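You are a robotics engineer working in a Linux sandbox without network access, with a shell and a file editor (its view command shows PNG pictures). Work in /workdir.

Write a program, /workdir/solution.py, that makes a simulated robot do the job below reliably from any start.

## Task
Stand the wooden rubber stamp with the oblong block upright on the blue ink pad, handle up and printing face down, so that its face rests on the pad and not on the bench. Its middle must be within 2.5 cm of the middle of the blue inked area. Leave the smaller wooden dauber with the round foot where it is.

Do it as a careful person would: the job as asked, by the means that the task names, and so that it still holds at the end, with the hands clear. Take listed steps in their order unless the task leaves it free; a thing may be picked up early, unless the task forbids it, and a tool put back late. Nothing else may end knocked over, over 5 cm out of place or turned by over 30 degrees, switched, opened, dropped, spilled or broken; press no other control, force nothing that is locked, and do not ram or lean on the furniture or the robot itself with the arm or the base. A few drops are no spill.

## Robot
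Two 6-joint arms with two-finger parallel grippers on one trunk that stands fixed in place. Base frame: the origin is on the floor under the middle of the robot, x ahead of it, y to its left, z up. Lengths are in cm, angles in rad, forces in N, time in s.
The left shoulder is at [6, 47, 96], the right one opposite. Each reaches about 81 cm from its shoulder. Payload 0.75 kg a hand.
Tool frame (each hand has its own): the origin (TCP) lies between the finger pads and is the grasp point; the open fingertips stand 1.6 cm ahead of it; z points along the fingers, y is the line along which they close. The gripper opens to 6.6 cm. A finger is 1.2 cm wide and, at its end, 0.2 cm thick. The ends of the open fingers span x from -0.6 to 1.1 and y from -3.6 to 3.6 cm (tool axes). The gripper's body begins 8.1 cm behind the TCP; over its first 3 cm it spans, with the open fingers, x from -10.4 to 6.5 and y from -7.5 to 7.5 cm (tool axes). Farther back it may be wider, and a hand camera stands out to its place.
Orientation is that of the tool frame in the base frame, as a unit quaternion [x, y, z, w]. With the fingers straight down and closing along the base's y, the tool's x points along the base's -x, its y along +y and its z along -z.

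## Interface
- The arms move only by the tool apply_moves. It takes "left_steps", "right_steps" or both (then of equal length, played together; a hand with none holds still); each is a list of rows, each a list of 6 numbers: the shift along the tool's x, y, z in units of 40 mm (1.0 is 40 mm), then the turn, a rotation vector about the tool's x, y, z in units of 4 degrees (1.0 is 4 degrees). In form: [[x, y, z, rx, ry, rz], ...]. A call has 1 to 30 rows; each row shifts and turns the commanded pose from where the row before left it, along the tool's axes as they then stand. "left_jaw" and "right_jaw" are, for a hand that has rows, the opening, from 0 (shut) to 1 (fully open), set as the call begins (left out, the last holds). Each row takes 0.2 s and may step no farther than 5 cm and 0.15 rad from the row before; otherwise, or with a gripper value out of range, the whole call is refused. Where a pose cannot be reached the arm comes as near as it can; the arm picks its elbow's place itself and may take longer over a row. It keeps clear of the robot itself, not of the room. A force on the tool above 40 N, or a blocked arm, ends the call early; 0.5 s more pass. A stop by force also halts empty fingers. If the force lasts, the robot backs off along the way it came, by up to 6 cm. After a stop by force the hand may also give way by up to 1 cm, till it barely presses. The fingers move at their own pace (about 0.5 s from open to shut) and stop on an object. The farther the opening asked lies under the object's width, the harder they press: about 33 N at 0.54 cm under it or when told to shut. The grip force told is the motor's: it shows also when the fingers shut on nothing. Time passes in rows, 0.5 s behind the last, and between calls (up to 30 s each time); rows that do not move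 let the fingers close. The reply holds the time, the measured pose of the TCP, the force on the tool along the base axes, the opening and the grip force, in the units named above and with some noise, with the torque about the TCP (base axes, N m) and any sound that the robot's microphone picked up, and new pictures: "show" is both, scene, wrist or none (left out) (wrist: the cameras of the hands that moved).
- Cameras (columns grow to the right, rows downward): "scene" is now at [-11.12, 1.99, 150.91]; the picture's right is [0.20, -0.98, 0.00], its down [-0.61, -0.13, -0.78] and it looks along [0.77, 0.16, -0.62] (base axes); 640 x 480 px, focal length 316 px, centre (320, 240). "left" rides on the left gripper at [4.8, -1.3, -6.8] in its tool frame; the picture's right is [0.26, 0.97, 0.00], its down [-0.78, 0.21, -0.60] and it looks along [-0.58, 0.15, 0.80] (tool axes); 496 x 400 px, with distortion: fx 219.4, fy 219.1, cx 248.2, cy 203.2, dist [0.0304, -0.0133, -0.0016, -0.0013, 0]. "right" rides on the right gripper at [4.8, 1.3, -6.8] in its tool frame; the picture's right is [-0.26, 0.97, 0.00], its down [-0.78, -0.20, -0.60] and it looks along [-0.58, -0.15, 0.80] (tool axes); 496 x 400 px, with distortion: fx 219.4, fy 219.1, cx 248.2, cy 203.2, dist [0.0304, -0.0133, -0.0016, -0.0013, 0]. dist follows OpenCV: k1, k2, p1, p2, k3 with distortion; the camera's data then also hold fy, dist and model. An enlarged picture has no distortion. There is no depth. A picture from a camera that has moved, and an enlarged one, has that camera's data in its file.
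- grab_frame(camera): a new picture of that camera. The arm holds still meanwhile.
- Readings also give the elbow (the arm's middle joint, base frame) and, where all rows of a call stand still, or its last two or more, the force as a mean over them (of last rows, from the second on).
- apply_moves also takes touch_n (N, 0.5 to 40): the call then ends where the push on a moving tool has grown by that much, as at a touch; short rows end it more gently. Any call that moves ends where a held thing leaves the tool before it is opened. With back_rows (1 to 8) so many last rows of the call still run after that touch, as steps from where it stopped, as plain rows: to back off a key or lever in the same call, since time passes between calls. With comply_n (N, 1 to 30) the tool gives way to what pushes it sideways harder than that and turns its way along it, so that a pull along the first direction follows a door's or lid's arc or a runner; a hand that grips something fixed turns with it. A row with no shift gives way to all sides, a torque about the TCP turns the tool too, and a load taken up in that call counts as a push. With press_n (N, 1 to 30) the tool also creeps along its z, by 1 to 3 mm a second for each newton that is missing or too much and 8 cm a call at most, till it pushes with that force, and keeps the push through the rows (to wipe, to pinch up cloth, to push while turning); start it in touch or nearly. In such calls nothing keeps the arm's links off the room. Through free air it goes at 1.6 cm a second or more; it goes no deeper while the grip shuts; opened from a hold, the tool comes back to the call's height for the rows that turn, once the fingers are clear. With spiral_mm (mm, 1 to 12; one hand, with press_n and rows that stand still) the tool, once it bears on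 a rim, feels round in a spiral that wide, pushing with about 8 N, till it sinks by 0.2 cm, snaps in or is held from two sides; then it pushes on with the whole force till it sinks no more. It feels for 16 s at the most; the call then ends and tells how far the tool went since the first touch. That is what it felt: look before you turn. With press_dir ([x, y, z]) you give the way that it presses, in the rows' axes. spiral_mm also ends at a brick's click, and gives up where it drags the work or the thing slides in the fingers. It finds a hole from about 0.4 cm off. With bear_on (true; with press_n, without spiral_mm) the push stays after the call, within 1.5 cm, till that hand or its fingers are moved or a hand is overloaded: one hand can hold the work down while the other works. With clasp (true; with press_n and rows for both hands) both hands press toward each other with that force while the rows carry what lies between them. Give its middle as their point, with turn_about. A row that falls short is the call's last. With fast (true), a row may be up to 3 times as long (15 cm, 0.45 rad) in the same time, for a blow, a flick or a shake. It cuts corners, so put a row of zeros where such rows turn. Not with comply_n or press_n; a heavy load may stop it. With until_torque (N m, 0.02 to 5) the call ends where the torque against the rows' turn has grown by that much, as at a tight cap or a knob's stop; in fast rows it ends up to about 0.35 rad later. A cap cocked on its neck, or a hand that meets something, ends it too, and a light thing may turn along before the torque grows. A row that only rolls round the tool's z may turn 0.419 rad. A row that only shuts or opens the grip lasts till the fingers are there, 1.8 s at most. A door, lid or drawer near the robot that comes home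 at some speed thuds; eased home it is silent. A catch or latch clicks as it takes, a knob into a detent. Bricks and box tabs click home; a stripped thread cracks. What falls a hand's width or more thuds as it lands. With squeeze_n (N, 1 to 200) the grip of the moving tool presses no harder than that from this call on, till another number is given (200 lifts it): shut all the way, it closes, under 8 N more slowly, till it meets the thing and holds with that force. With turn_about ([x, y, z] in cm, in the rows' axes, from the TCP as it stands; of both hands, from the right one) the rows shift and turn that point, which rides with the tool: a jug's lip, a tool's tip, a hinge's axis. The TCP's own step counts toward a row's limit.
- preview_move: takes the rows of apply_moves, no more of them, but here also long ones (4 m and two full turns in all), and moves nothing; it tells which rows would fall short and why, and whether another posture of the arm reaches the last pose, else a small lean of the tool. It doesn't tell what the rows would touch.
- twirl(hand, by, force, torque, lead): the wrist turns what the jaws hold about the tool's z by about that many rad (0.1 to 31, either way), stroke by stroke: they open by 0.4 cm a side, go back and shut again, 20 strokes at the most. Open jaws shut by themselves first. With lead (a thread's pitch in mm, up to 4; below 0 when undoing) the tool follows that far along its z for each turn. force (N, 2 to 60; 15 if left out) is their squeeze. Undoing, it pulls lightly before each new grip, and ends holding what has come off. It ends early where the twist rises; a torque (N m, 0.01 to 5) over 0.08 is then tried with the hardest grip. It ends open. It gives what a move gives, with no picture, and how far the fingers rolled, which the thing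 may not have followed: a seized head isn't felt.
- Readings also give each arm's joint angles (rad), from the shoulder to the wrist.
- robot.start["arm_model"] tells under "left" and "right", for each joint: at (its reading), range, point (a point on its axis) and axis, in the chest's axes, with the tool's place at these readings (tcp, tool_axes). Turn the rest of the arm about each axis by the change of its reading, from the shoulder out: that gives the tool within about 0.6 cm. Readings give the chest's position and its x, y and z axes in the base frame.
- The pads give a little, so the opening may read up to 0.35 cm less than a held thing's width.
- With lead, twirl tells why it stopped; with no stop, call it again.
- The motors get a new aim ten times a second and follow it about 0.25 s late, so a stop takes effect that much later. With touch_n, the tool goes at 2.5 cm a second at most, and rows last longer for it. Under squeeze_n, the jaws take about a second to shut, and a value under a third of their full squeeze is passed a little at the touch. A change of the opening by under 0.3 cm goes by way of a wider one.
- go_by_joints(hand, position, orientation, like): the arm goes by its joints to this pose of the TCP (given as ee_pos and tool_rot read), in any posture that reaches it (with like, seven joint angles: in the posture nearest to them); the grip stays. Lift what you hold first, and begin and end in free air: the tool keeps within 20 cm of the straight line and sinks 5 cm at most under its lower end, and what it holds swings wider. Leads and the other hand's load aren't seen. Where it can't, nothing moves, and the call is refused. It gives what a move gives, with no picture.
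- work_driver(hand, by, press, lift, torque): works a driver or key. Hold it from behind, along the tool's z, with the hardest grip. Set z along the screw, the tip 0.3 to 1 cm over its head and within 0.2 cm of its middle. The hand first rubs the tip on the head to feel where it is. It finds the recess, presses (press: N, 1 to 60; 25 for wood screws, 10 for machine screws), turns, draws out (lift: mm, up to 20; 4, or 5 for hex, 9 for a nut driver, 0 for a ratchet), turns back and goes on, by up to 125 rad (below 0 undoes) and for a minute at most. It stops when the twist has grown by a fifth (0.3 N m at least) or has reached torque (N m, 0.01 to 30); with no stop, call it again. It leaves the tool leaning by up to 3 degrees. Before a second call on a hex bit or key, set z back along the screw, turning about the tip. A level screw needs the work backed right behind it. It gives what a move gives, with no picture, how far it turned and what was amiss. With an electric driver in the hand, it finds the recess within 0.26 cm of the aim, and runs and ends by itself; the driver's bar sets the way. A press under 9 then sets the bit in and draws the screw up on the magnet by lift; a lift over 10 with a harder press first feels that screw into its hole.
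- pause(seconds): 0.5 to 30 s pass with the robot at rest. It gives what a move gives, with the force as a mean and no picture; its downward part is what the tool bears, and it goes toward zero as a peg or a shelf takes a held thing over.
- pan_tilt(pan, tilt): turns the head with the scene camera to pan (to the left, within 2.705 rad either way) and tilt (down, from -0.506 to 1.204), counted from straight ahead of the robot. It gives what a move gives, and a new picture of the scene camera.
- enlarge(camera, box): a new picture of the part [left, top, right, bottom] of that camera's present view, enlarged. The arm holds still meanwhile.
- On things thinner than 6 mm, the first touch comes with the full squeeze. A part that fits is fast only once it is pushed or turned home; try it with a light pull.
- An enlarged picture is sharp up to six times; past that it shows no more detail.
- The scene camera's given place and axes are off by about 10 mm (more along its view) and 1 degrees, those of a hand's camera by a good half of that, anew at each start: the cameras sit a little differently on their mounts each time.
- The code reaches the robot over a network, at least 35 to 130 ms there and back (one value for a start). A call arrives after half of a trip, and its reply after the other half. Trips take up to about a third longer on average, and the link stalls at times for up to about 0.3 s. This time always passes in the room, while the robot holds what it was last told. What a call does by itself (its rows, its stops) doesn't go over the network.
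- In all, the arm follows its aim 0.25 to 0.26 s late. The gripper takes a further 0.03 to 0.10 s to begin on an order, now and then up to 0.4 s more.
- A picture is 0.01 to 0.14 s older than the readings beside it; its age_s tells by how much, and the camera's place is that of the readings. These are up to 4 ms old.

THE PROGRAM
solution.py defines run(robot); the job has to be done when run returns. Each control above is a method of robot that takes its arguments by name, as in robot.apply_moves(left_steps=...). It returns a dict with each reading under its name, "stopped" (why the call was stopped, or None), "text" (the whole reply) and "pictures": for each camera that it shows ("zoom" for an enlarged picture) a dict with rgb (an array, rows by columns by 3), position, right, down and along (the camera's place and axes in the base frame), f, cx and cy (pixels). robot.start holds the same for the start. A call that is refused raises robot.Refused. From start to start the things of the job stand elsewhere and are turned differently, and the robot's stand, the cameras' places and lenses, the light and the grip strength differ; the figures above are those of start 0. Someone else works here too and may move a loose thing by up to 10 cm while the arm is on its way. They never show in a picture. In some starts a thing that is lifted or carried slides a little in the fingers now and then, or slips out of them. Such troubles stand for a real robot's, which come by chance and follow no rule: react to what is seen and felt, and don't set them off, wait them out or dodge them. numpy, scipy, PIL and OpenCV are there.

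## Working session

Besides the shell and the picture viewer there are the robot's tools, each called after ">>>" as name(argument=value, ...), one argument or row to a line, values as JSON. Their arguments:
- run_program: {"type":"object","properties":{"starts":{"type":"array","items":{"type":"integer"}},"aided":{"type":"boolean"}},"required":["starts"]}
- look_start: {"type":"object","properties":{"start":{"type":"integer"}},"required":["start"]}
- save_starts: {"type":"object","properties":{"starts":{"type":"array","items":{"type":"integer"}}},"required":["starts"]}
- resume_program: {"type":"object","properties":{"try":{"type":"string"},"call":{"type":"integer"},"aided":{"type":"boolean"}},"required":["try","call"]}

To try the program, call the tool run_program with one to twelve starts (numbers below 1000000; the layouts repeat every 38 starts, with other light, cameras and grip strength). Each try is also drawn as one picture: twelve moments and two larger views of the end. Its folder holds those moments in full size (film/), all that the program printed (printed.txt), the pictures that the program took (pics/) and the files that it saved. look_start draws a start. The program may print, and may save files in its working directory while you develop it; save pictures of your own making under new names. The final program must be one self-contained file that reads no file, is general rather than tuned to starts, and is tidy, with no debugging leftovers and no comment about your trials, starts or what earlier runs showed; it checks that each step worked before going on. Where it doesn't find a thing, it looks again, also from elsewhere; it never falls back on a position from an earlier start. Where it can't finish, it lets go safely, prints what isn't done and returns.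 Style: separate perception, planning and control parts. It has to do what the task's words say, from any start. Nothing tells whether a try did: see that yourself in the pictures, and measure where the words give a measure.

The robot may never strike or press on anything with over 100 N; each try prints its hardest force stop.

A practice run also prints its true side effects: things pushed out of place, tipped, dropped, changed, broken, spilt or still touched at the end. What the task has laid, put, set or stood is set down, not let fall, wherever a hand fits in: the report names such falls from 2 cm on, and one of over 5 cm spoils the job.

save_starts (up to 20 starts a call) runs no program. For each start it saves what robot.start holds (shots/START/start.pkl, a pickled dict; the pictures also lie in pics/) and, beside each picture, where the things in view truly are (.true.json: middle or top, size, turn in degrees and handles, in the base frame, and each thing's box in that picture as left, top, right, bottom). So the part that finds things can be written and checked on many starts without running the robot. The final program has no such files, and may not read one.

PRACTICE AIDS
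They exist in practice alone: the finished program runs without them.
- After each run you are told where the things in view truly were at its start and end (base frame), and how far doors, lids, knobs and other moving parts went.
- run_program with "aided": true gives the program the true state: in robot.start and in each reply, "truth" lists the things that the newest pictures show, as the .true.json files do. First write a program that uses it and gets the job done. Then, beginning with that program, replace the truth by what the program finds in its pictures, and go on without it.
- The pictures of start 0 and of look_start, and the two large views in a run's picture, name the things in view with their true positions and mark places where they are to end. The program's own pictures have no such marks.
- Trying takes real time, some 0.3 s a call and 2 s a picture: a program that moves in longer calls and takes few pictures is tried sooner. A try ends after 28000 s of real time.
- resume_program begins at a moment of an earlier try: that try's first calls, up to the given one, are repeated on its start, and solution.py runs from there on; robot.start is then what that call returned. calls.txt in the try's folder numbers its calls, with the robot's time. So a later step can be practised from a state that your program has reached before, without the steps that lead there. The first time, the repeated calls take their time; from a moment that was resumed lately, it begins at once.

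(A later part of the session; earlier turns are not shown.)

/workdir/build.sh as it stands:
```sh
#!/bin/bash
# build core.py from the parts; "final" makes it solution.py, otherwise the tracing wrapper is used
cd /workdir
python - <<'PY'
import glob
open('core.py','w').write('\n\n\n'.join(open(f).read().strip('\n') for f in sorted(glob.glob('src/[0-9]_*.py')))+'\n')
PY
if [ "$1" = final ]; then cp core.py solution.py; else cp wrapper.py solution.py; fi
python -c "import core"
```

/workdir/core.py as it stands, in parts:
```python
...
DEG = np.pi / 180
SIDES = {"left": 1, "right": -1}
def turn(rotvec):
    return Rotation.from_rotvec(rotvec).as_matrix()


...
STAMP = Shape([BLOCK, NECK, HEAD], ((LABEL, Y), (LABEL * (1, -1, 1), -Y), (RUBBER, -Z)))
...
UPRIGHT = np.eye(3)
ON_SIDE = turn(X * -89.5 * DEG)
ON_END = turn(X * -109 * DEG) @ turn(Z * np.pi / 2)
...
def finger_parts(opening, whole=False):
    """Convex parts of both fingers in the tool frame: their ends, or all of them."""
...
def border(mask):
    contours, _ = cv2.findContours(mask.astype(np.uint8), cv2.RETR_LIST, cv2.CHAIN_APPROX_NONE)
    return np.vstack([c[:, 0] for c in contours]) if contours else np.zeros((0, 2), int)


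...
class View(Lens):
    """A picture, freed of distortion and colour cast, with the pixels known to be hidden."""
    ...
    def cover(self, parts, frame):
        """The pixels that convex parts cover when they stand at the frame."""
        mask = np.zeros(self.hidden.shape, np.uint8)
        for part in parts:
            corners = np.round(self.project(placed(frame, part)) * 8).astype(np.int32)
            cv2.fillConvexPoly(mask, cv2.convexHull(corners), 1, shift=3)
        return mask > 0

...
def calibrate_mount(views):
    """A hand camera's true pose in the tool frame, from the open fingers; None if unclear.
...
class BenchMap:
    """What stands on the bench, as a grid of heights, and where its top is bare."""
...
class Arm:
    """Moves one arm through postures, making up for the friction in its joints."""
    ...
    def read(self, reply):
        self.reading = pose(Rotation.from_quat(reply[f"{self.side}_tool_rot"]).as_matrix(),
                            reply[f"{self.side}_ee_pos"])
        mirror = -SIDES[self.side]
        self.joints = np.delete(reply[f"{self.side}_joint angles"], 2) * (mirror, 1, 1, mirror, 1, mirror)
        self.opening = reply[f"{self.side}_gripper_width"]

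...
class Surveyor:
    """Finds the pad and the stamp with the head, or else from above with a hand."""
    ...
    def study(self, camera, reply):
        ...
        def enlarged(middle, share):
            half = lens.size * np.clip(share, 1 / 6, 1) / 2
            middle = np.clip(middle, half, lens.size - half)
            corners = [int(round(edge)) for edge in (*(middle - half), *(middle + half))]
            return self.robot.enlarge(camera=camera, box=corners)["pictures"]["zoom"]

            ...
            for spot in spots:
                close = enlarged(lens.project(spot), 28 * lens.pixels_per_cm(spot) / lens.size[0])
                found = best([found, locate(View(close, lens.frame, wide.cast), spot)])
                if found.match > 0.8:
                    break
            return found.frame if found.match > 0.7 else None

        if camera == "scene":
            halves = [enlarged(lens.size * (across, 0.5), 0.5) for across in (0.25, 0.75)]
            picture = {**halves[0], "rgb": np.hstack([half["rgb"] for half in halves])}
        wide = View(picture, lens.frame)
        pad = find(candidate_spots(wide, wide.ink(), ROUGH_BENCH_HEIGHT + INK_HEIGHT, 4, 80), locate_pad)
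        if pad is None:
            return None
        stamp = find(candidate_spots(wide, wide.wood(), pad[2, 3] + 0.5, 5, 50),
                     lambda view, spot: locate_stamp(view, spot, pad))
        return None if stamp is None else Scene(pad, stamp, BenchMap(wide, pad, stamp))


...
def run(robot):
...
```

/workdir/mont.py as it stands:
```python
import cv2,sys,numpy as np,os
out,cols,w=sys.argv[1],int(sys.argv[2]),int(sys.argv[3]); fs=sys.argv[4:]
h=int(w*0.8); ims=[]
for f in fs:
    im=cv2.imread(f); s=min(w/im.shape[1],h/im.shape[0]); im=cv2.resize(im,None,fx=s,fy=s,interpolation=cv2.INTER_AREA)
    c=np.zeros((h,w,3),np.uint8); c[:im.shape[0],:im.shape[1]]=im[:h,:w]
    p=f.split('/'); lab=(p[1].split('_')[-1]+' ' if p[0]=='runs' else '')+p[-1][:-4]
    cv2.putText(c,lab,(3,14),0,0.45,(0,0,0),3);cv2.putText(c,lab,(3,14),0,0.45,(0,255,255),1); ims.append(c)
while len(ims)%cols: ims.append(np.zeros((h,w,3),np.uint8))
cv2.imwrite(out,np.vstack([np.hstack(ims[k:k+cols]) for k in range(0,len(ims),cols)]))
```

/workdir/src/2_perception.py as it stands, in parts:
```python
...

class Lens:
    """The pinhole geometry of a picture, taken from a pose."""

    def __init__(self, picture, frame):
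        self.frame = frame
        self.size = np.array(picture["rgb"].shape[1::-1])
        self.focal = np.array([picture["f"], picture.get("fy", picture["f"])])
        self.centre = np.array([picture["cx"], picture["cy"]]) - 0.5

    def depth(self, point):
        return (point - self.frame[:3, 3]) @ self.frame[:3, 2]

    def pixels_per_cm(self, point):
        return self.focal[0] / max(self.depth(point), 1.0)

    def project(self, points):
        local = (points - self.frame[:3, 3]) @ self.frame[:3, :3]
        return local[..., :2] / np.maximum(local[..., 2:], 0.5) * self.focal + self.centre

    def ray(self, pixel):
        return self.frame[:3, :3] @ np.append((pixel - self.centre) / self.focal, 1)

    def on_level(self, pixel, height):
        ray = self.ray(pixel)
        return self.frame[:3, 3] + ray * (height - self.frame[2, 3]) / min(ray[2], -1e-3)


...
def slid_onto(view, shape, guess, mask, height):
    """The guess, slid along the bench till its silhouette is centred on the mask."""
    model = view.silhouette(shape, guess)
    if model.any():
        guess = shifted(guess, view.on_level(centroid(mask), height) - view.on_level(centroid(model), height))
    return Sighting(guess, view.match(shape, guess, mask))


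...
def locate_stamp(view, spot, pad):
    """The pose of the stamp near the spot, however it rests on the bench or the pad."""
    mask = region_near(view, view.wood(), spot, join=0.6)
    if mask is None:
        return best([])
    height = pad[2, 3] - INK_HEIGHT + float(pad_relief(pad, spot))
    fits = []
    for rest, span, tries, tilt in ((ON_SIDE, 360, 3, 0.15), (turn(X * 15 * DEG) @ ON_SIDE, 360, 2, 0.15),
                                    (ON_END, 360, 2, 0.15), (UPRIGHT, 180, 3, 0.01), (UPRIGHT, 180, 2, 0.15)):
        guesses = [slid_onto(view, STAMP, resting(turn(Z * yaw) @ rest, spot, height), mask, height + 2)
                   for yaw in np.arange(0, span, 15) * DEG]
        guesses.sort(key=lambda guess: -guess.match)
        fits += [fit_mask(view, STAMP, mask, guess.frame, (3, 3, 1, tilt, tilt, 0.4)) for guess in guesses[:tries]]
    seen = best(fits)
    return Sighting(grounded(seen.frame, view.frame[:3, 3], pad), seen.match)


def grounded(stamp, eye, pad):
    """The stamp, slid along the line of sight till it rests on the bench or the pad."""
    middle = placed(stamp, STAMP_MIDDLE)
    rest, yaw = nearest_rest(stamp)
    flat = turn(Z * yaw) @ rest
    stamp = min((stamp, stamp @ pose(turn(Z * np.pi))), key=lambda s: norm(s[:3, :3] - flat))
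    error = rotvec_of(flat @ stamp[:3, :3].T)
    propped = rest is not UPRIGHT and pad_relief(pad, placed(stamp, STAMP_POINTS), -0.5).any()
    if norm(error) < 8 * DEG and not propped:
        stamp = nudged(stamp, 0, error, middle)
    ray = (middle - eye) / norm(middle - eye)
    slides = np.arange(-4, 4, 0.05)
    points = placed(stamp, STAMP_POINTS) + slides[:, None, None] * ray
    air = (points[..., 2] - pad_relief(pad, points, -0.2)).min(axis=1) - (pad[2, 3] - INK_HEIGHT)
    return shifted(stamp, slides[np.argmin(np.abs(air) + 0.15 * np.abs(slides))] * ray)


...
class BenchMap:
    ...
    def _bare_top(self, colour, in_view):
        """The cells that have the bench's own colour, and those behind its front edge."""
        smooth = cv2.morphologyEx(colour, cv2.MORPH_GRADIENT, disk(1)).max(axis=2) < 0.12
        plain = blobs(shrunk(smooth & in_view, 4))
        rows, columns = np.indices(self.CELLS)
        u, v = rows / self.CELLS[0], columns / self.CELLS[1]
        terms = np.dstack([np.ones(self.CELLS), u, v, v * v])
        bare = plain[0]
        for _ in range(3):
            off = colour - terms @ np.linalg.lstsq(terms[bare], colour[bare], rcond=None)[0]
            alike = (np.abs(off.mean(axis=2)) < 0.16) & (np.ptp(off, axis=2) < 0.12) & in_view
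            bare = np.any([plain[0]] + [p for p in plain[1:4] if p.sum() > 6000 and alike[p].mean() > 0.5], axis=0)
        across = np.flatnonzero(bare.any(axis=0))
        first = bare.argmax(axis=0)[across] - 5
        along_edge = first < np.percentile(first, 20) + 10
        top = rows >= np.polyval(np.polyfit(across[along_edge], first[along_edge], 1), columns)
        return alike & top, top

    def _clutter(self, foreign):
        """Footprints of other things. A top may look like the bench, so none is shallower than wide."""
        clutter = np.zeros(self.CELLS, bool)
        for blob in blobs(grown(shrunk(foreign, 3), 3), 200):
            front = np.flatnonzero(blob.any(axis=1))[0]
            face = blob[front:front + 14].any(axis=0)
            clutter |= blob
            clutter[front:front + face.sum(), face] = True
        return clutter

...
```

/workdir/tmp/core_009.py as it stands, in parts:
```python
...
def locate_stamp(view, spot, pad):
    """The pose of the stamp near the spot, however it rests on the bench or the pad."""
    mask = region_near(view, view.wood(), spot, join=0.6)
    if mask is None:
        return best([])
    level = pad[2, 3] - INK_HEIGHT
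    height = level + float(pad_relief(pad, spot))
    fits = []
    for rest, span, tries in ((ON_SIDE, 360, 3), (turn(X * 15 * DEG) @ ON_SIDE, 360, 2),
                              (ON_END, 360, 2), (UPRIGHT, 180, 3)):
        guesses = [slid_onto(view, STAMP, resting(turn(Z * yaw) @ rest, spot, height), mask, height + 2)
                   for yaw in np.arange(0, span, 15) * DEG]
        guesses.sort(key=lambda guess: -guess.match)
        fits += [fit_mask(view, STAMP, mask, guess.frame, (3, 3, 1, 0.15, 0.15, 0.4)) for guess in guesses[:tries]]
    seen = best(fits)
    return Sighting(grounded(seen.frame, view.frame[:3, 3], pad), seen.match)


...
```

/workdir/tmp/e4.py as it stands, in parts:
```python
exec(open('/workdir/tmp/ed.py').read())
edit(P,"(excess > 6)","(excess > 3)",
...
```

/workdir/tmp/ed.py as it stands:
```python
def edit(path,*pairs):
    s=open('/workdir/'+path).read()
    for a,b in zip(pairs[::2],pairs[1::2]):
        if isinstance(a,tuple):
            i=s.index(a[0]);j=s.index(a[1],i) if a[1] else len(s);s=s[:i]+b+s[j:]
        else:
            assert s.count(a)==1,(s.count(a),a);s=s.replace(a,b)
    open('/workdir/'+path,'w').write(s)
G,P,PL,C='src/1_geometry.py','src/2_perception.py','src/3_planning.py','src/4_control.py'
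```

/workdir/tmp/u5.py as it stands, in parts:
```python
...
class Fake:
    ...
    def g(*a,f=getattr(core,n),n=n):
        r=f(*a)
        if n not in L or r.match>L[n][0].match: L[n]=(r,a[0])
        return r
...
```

View /workdir/tmp/a.png

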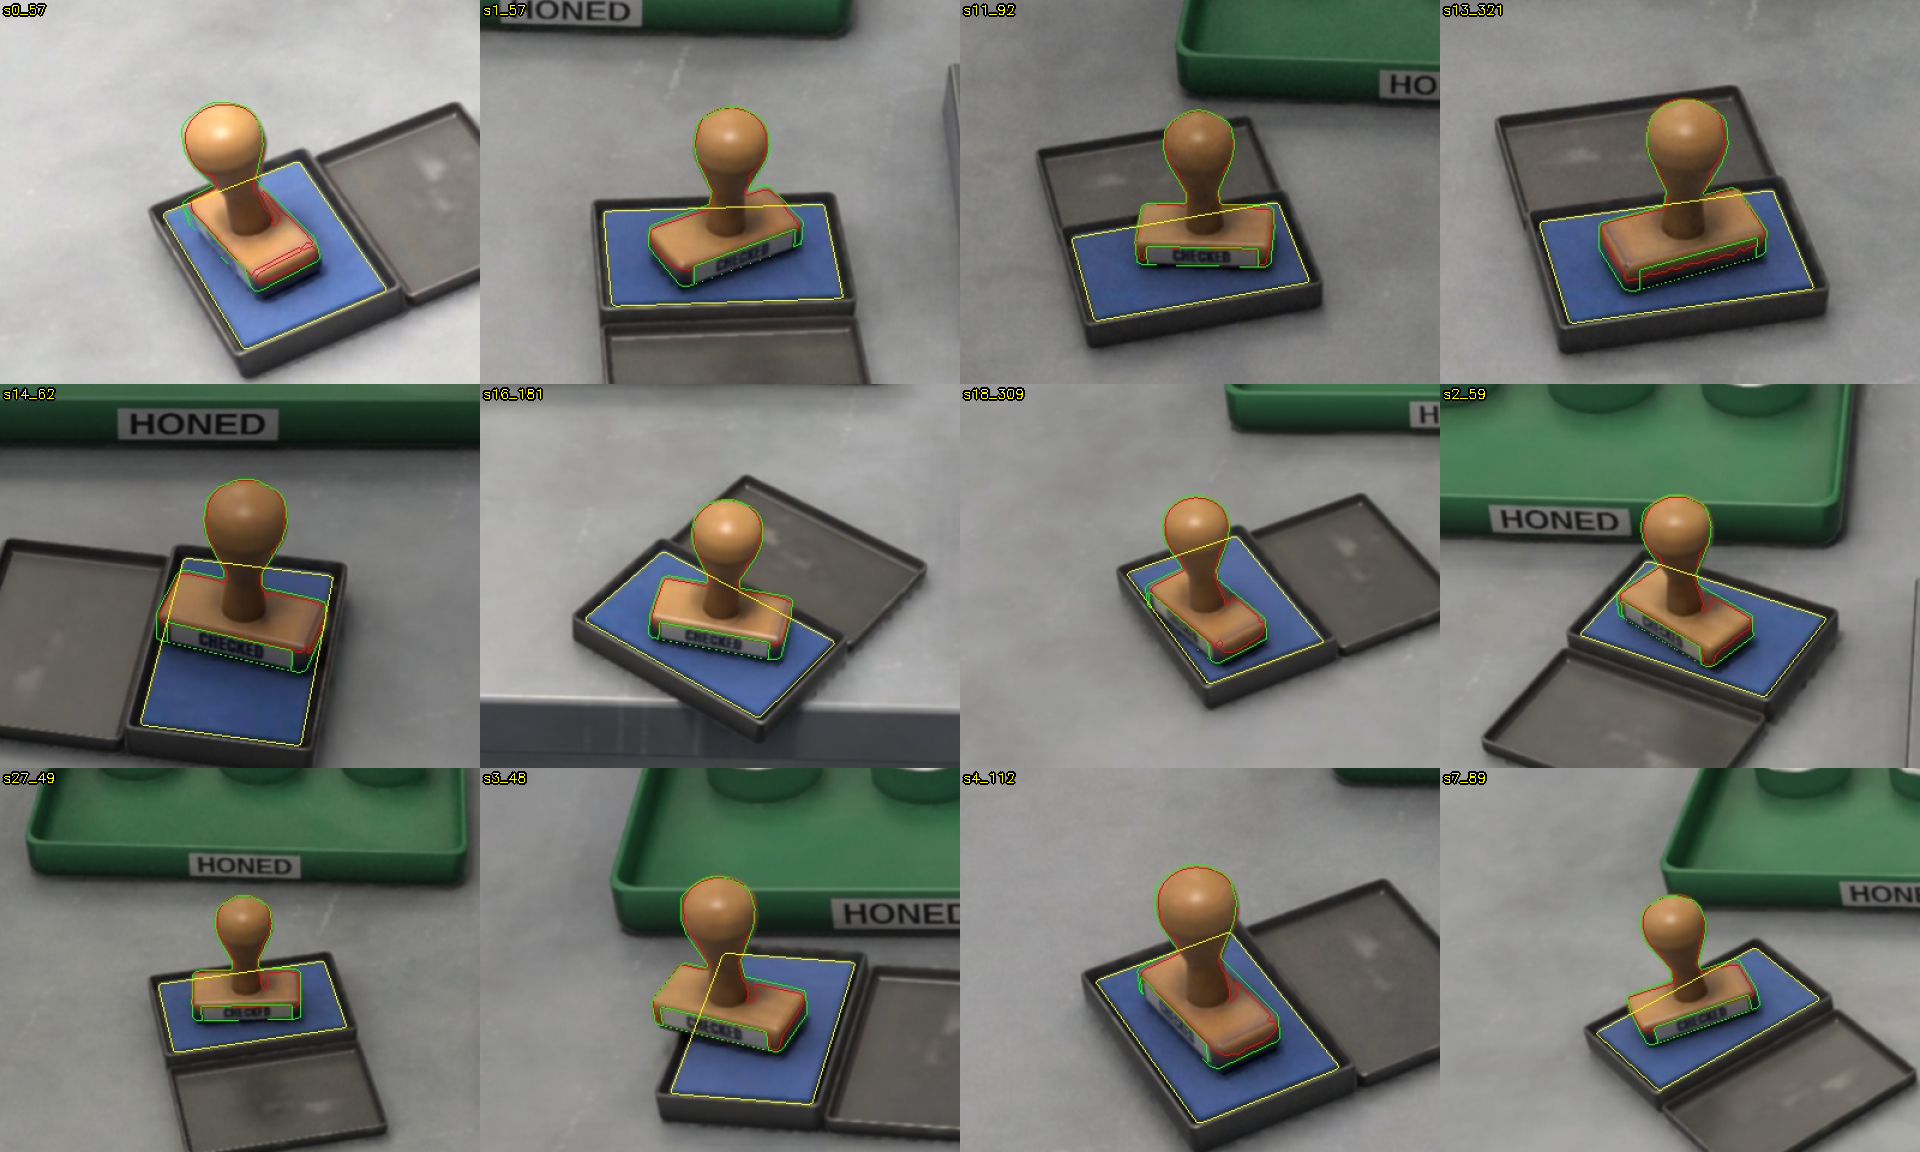

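View /workdir/tmp/b.png

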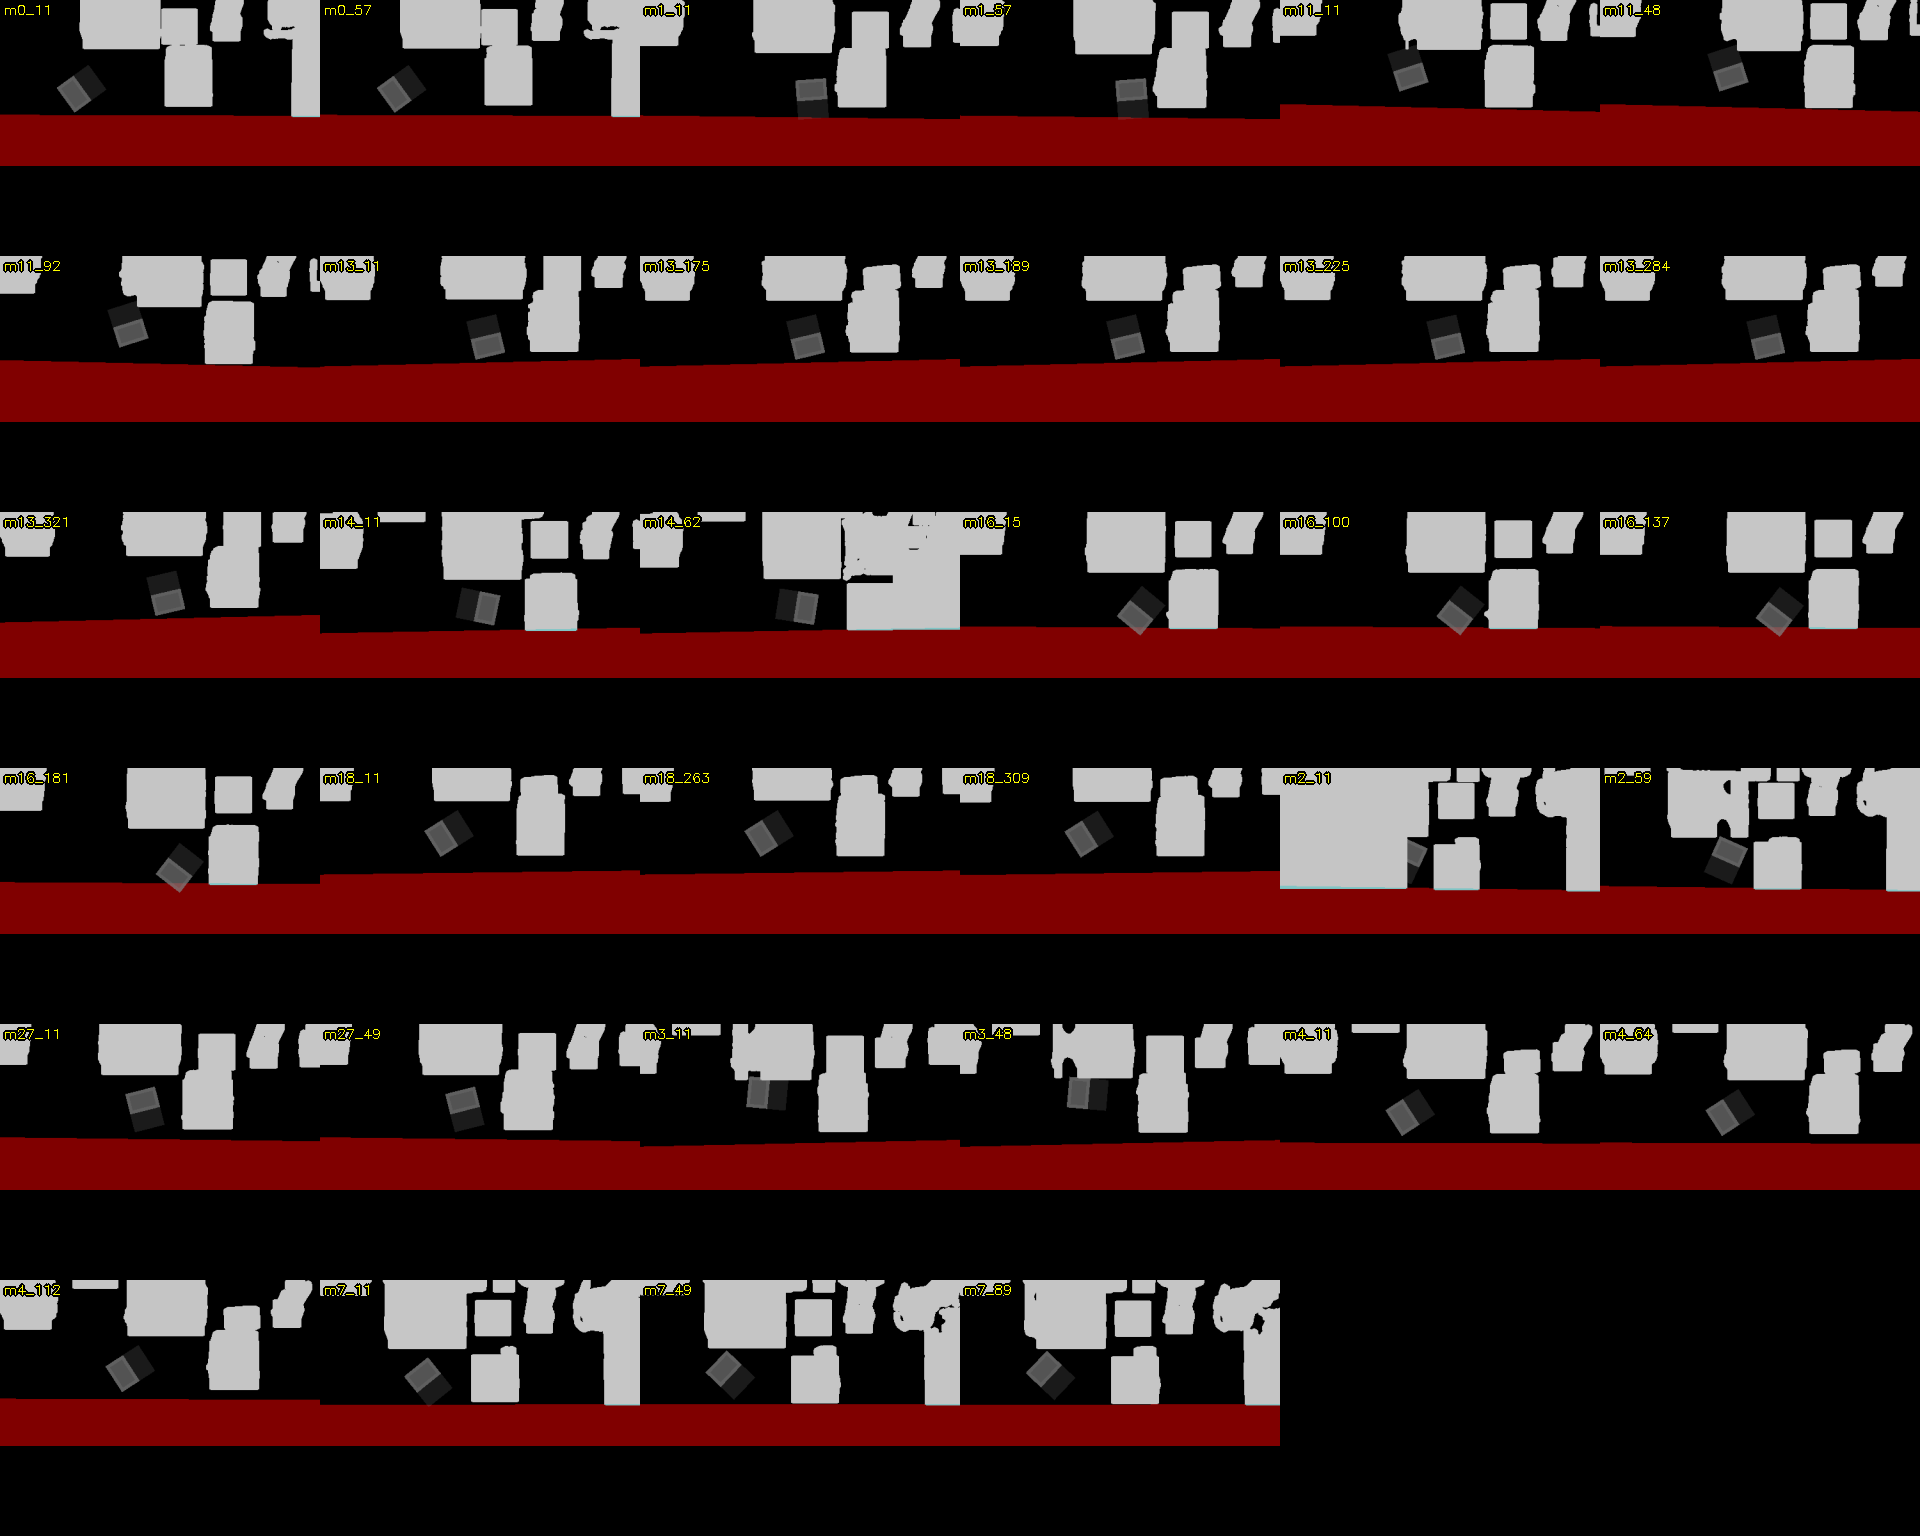

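```bash
cd /workdir && cat > tmp/u6.py <<'E'
import sys,pickle,numpy as np,cv2,subprocess
sys.path.insert(0,'/workdir')
import core
from core import *
exec(open('tmp/u5.py').read().split('L={}')[0].split('np.set_print')[1].split('\n',1)[1])
o=BenchMap._bare_top;fs=[]
def bt(s,c,iv):
    b,t=o(s,c,iv);im=np.clip(np.exp(c)-10,0,255).astype(np.uint8)[...,::-1].copy()
    for m,col in ((t,(255,0,0)),(t&~b,(0,0,255))):
        p=border(m);im[p[:,1],p[:,0]]=col
    fs.append('tmp/ov/bm%d.png'%len(fs));cv2.imwrite(fs[-1],cv2.resize(im[::-1,::-1],None,fx=2,fy=2,interpolation=0));return b,t
BenchMap._bare_top=bt
for d,k in (('2',11),('14',62)):
    log=pickle.load(open('runs/009_start%s/log.pkl'%d,'rb'));f=Fake(log,k);f.pics=log[k+1:k+5]
    Surveyor(f,None).study('scene',log[k][2])
log=pickle.load(open('runs/009_start16/log.pkl','rb'))
for side in SIDES:
    class R: start=log[0][2]
    a=Arm(R,side);pics=[log[0][2]['pictures'][side]]+[r['pictures'][side] for n,k,r in log[:15] if n=='grab_frame' and k['camera']==side]
    vs=[View(p,a.mount) for p in pics]
    print(side,len(vs),[calibrate_mount(vs[:k]) is not None for k in range(3,len(vs)+1)])
    m=calibrate_mount(vs);g=np.clip(np.max([v.image for v in vs],0),0,255).astype(np.uint8)[...,::-1].copy()
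    if m is not None:
        print(m[:3,3]-a.mount[:3,3]);p=border(View(pics[0],m).cover(finger_parts(6.6,True),np.eye(4)));g[p[:,1],p[:,0]]=(0,255,0)
    fs.append('tmp/ov/cm%s.png'%side);cv2.imwrite(fs[-1],g)
subprocess.run(['python','mont.py','tmp/a.png','2','900']+fs)
E
python tmp/u6.py; grep mount runs/009_*/trace.txt | cut -c10-
```

```text
left 3 [True]
[ 0.60008224  0.38085429 -0.40710682]
right 5 [False, False, True]
[ 0.02178335  0.46384267 -1.09466454]
start0/trace.txt:  mount [0.21 0.27 0.68]
start0/trace.txt:  mount [0.07 0.11 0.15]
start1/trace.txt:  mount [-0.29  0.55  0.37]
start1/trace.txt:  mount [-0.02 -0.04 -0.27]
start11/trace.txt:  mount [-0.03 -0.08  0.1 ]
start11/trace.txt:  mount [ 0.75 -0.12 -0.9 ]
start13/trace.txt:  mount [ 0.9  -0.55 -0.99]
start13/trace.txt:  mount [-0.76 -0.13  0.33]
start14/trace.txt:  mount [-0.52 -0.05  0.21]
start14/trace.txt:  mount [-0.2  -0.05  0.3 ]
start16/trace.txt:  mount [ 0.6   0.38 -0.41]
start16/trace.txt:  mount None
start16/trace.txt:  mount None
start16/trace.txt:  mount [ 0.02  0.46 -1.09]
start18/trace.txt:  mount [-0.53 -0.72  0.02]
start18/trace.txt:  mount [-0.17  0.34  0.18]
start2/trace.txt:  mount [-1.02 -0.32  0.7 ]
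start2/trace.txt:  mount [-0.38  0.24 -0.08]
start27/trace.txt:  mount [-0.64 -0.23  0.59]
start27/trace.txt:  mount [ 0.42 -0.03 -0.16]
start3/trace.txt:  mount [-0.01 -0.33  0.27]
start3/trace.txt:  mount [-0.24  0.14  0.15]
start4/trace.txt:  mount [-0.77 -0.16 -0.02]
start4/trace.txt:  mount [-0.2  -0.08 -0.23]
start7/trace.txt:  mount [ 0.13 -0.17  0.7 ]
start7/trace.txt:  mount [-0.24 -0.09 -0.43]
```

View /workdir/tmp/a.png

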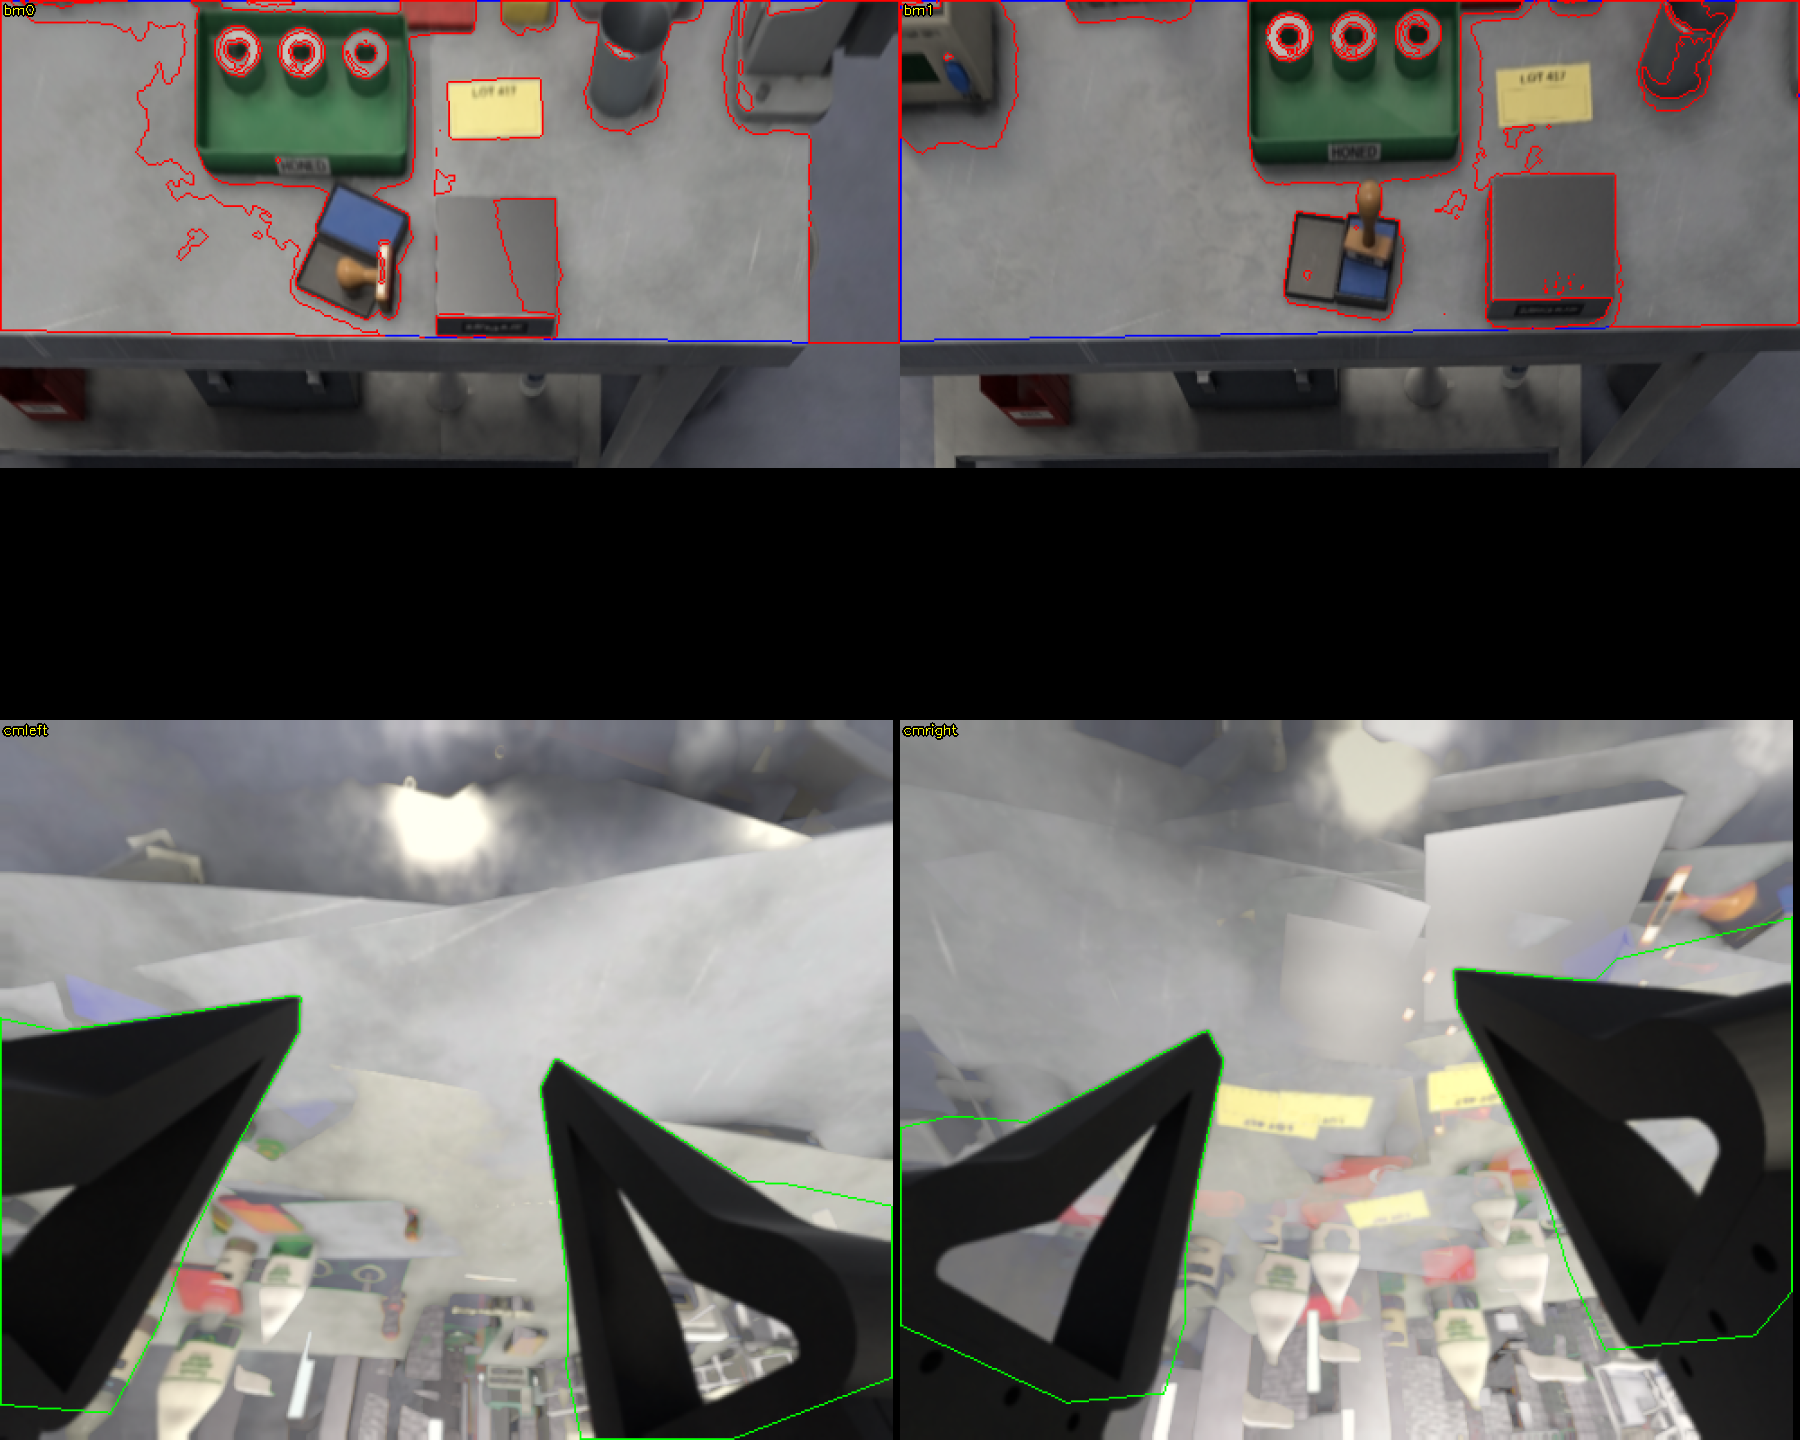

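```bash
cd /workdir && cat > tmp/e5.py <<'E'
exec(open('/workdir/tmp/ed.py').read())
edit(P,"""        for _ in range(3):
            off = colour - terms @ np.linalg.lstsq(terms[bare], colour[bare], rcond=None)[0]
            alike = (np.abs(off.mean(axis=2)) < 0.16) & (np.ptp(off, axis=2) < 0.12) & in_view
""","""        for used, tolerance in ((terms[..., :1], 0.3), (terms[..., :3], 0.22), (terms, 0.16)):
            off = colour - used @ np.linalg.lstsq(used[bare], colour[bare], rcond=None)[0]
            alike = (np.abs(off.mean(axis=2)) < tolerance) & (np.ptp(off, axis=2) < 0.12) & in_view
""",
"            clutter[front:front + face.sum(), face] = True","            clutter[front:front + face.sum(), face] |= face.sum() * self.CELL < 35",
"slides = np.arange(-4, 4, 0.05)","slides = np.arange(-10, 10, 0.05)",
("    for rest, span, tries, tilt in","        guesses = [slid_onto(view, STAMP"),"""    for rest, span, tries in ((ON_SIDE, 360, 3), (turn(X * 15 * DEG) @ ON_SIDE, 360, 2),
                              (ON_END, 360, 2), (UPRIGHT, 180, 3)):
""",
"(3, 3, 1, tilt, tilt, 0.4)","(3, 3, 0.6, 0.15, 0.15, 0.4)",
"class Lens:",'''def side_by_side(left, right):
    """One picture from two enlarged halves, evenly exposed across the seam."""
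    gain = np.median((left["rgb"][:, -2:] + 1.0) / (right["rgb"][:, :2] + 1.0), axis=(0, 1))
    return {**left, "rgb": np.hstack([left["rgb"], right["rgb"] * gain])}


class Lens:''')
edit(C,('            halves = [enlarged','        wide = View('),"""            picture = side_by_side(*(enlarged(lens.size * (across, 0.5), 0.5) for across in (0.25, 0.75)))
""")
E
python tmp/e5.py; ./build.sh; python tmp/u5.py runs/009_* runs/007_* | cut -c1-100
```

```text
0_57     tilt   0/  0 err [0.21 0.22 0.01] yaw 3 match 0.87 pad 0.97 off 0.73/0.51
1_57     tilt   0/  0 err [ 0.28 -0.08 -0.01] yaw -0 match 0.91 pad 0.93 off 0.25/0.14
11_92    tilt   0/  0 err [ 0.28 -0.06 -0.02] yaw 0 match 0.94 pad 0.89 off 1.02/0.81
13_321   tilt   0/  0 err [0.29 0.03 0.01] yaw 2 match 0.87 pad 0.97 off 0.27/0.42
14_62    tilt   0/  0 err [ 0.13  0.08 -0.  ] yaw 1 match 0.92 pad 0.93 off 0.53/0.41
16_181   tilt   0/  0 err [ 0.22  0.02 -0.01] yaw -0 match 0.92 pad 0.92 off 0.48/0.58
18_309   tilt   0/  0 err [ 0.23  0.07 -0.01] yaw 0 match 0.90 pad 0.93 off 1.76/1.96
2_59     tilt   0/  0 err [0.26 0.09 0.  ] yaw -0 match 0.90 pad 0.92 off 0.86/0.92
27_49    tilt   0/  0 err [0.2  0.01 0.  ] yaw -2 match 0.88 pad 0.89 off 0.29/0.45
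3_48     tilt   2/  0 err [ 0.37  0.3  -0.09] yaw 0 match 0.91 pad 0.92 off 1.50/1.24
4_112    tilt   0/  0 err [0.33 0.07 0.  ] yaw -1 match 0.91 pad 0.97 off 0.18/0.32
7_89     tilt   0/  0 err [0.37 0.04 0.01] yaw 1 match 0.90 pad 0.88 off 0.64/0.67
24_50    tilt   0/  0 err [0.13 0.06 0.01] yaw 1 match 0.88 pad 0.85 off 0.13/0.10
34_45    tilt   0/  0 err [ 0.33  0.05 -0.01] yaw -0 match 0.92 pad 0.95 off 0.44/0.14
0_11     tilt  89/ 90 err [ 0.09 -0.25  0.03] yaw -1 match 0.89 pad 0.98 off 24.62/24.35
1_11     tilt  91/ 94 err [0.05 0.08 0.14] yaw -2 match 0.93 pad 0.97 off 1.23/1.17
11_11    tilt  89/ 90 err [-0.33 -0.21  0.03] yaw -1 match 0.90 pad 0.98 off 17.82/17.60
11_48    tilt  89/ 90 err [-0.29 -0.2   0.02] yaw -2 match 0.92 pad 0.98 off 15.00/14.77
13_11    tilt  86/ 87 err [ 0.26 -0.    0.12] yaw -0 match 0.90 pad 0.98 off 7.90/7.66
13_175   tilt  89/ 90 err [ 1.54 -1.02  0.01] yaw 0 match 0.95 pad 0.98 off 52.81/51.68
13_189   tilt  89/ 90 err [ 1.71 -1.2   0.04] yaw 0 match 0.95 pad 0.98 off 59.26/57.90
13_225   tilt  79/ 78 err [0.38 0.14 0.3 ] yaw 1 match 0.92 pad 0.98 off 3.25/2.85
13_284   tilt  89/ 90 err [ 1.46 -0.74  0.02] yaw 1 match 0.84 pad 0.98 off 45.53/44.56
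14_11    tilt  81/ 82 err [ 0.07 -0.11  0.08] yaw 2 match 0.89 pad 0.98 off 2.52/2.41
16_15    tilt  85/ 87 err [ 0.16 -0.12  0.1 ] yaw -1 match 0.91 pad 0.99 off 11.20/11.01
16_100   tilt  85/ 86 err [ 0.16 -0.14  0.09] yaw -1 match 0.90 pad 0.98 off 11.11/10.90
16_137   tilt  89/ 90 err [-0.   -0.26  0.03] yaw -1 match 0.87 pad 0.98 off 43.33/43.07
18_11    tilt  89/ 90 err [ 0.53 -0.08  0.01] yaw 0 match 0.90 pad 0.98 off 18.10/17.95
18_263   tilt  89/ 90 err [ 0.38 -0.13  0.02] yaw -0 match 0.90 pad 0.98 off 18.76/18.73
2_11     tilt  94/ 93 err [0.09 0.03 0.1 ] yaw -1 match 0.89 pad 0.98 off 8.02/8.11
27_11    tilt  89/ 90 err [-0.09 -0.18  0.03] yaw -0 match 0.89 pad 0.98 off 12.59/12.40
3_11     tilt  89/ 90 err [ 0.36 -0.15  0.06] yaw -1 match 0.91 pad 0.98 off 13.42/13.48
4_11     tilt  89/ 90 err [ 0.01 -0.12  0.01] yaw -0 match 0.91 pad 0.98 off 23.21/23.10
4_64     tilt  89/ 90 err [ 0.01 -0.07  0.04] yaw -1 match 0.92 pad 0.98 off 21.12/21.05
7_11     tilt  89/ 90 err [ 0.13 -0.18  0.01] yaw 0 match 0.86 pad 0.98 off 11.08/10.90
7_49     tilt 106/104 err [0.25 0.12 0.05] yaw -2 match 0.87 pad 0.92 off 8.55/8.58
11_11    tilt  89/ 90 err [-0.34 -0.18  0.01] yaw -1 match 0.90 pad 0.98 off 17.79/17.60
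11_24    tilt  89/ 90 err [-0.04 -0.29  0.01] yaw -1 match 0.90 pad 0.98 off 12.33/12.08
24_11    tilt  89/ 90 err [-0.4  -0.3   0.01] yaw 2 match 0.89 pad 0.98 off 16.31/15.84
34_11    tilt  74/ 73 err [-0.03 -0.19  0.16] yaw -0 match 0.92 pad 0.98 off 6.37/6.19
```

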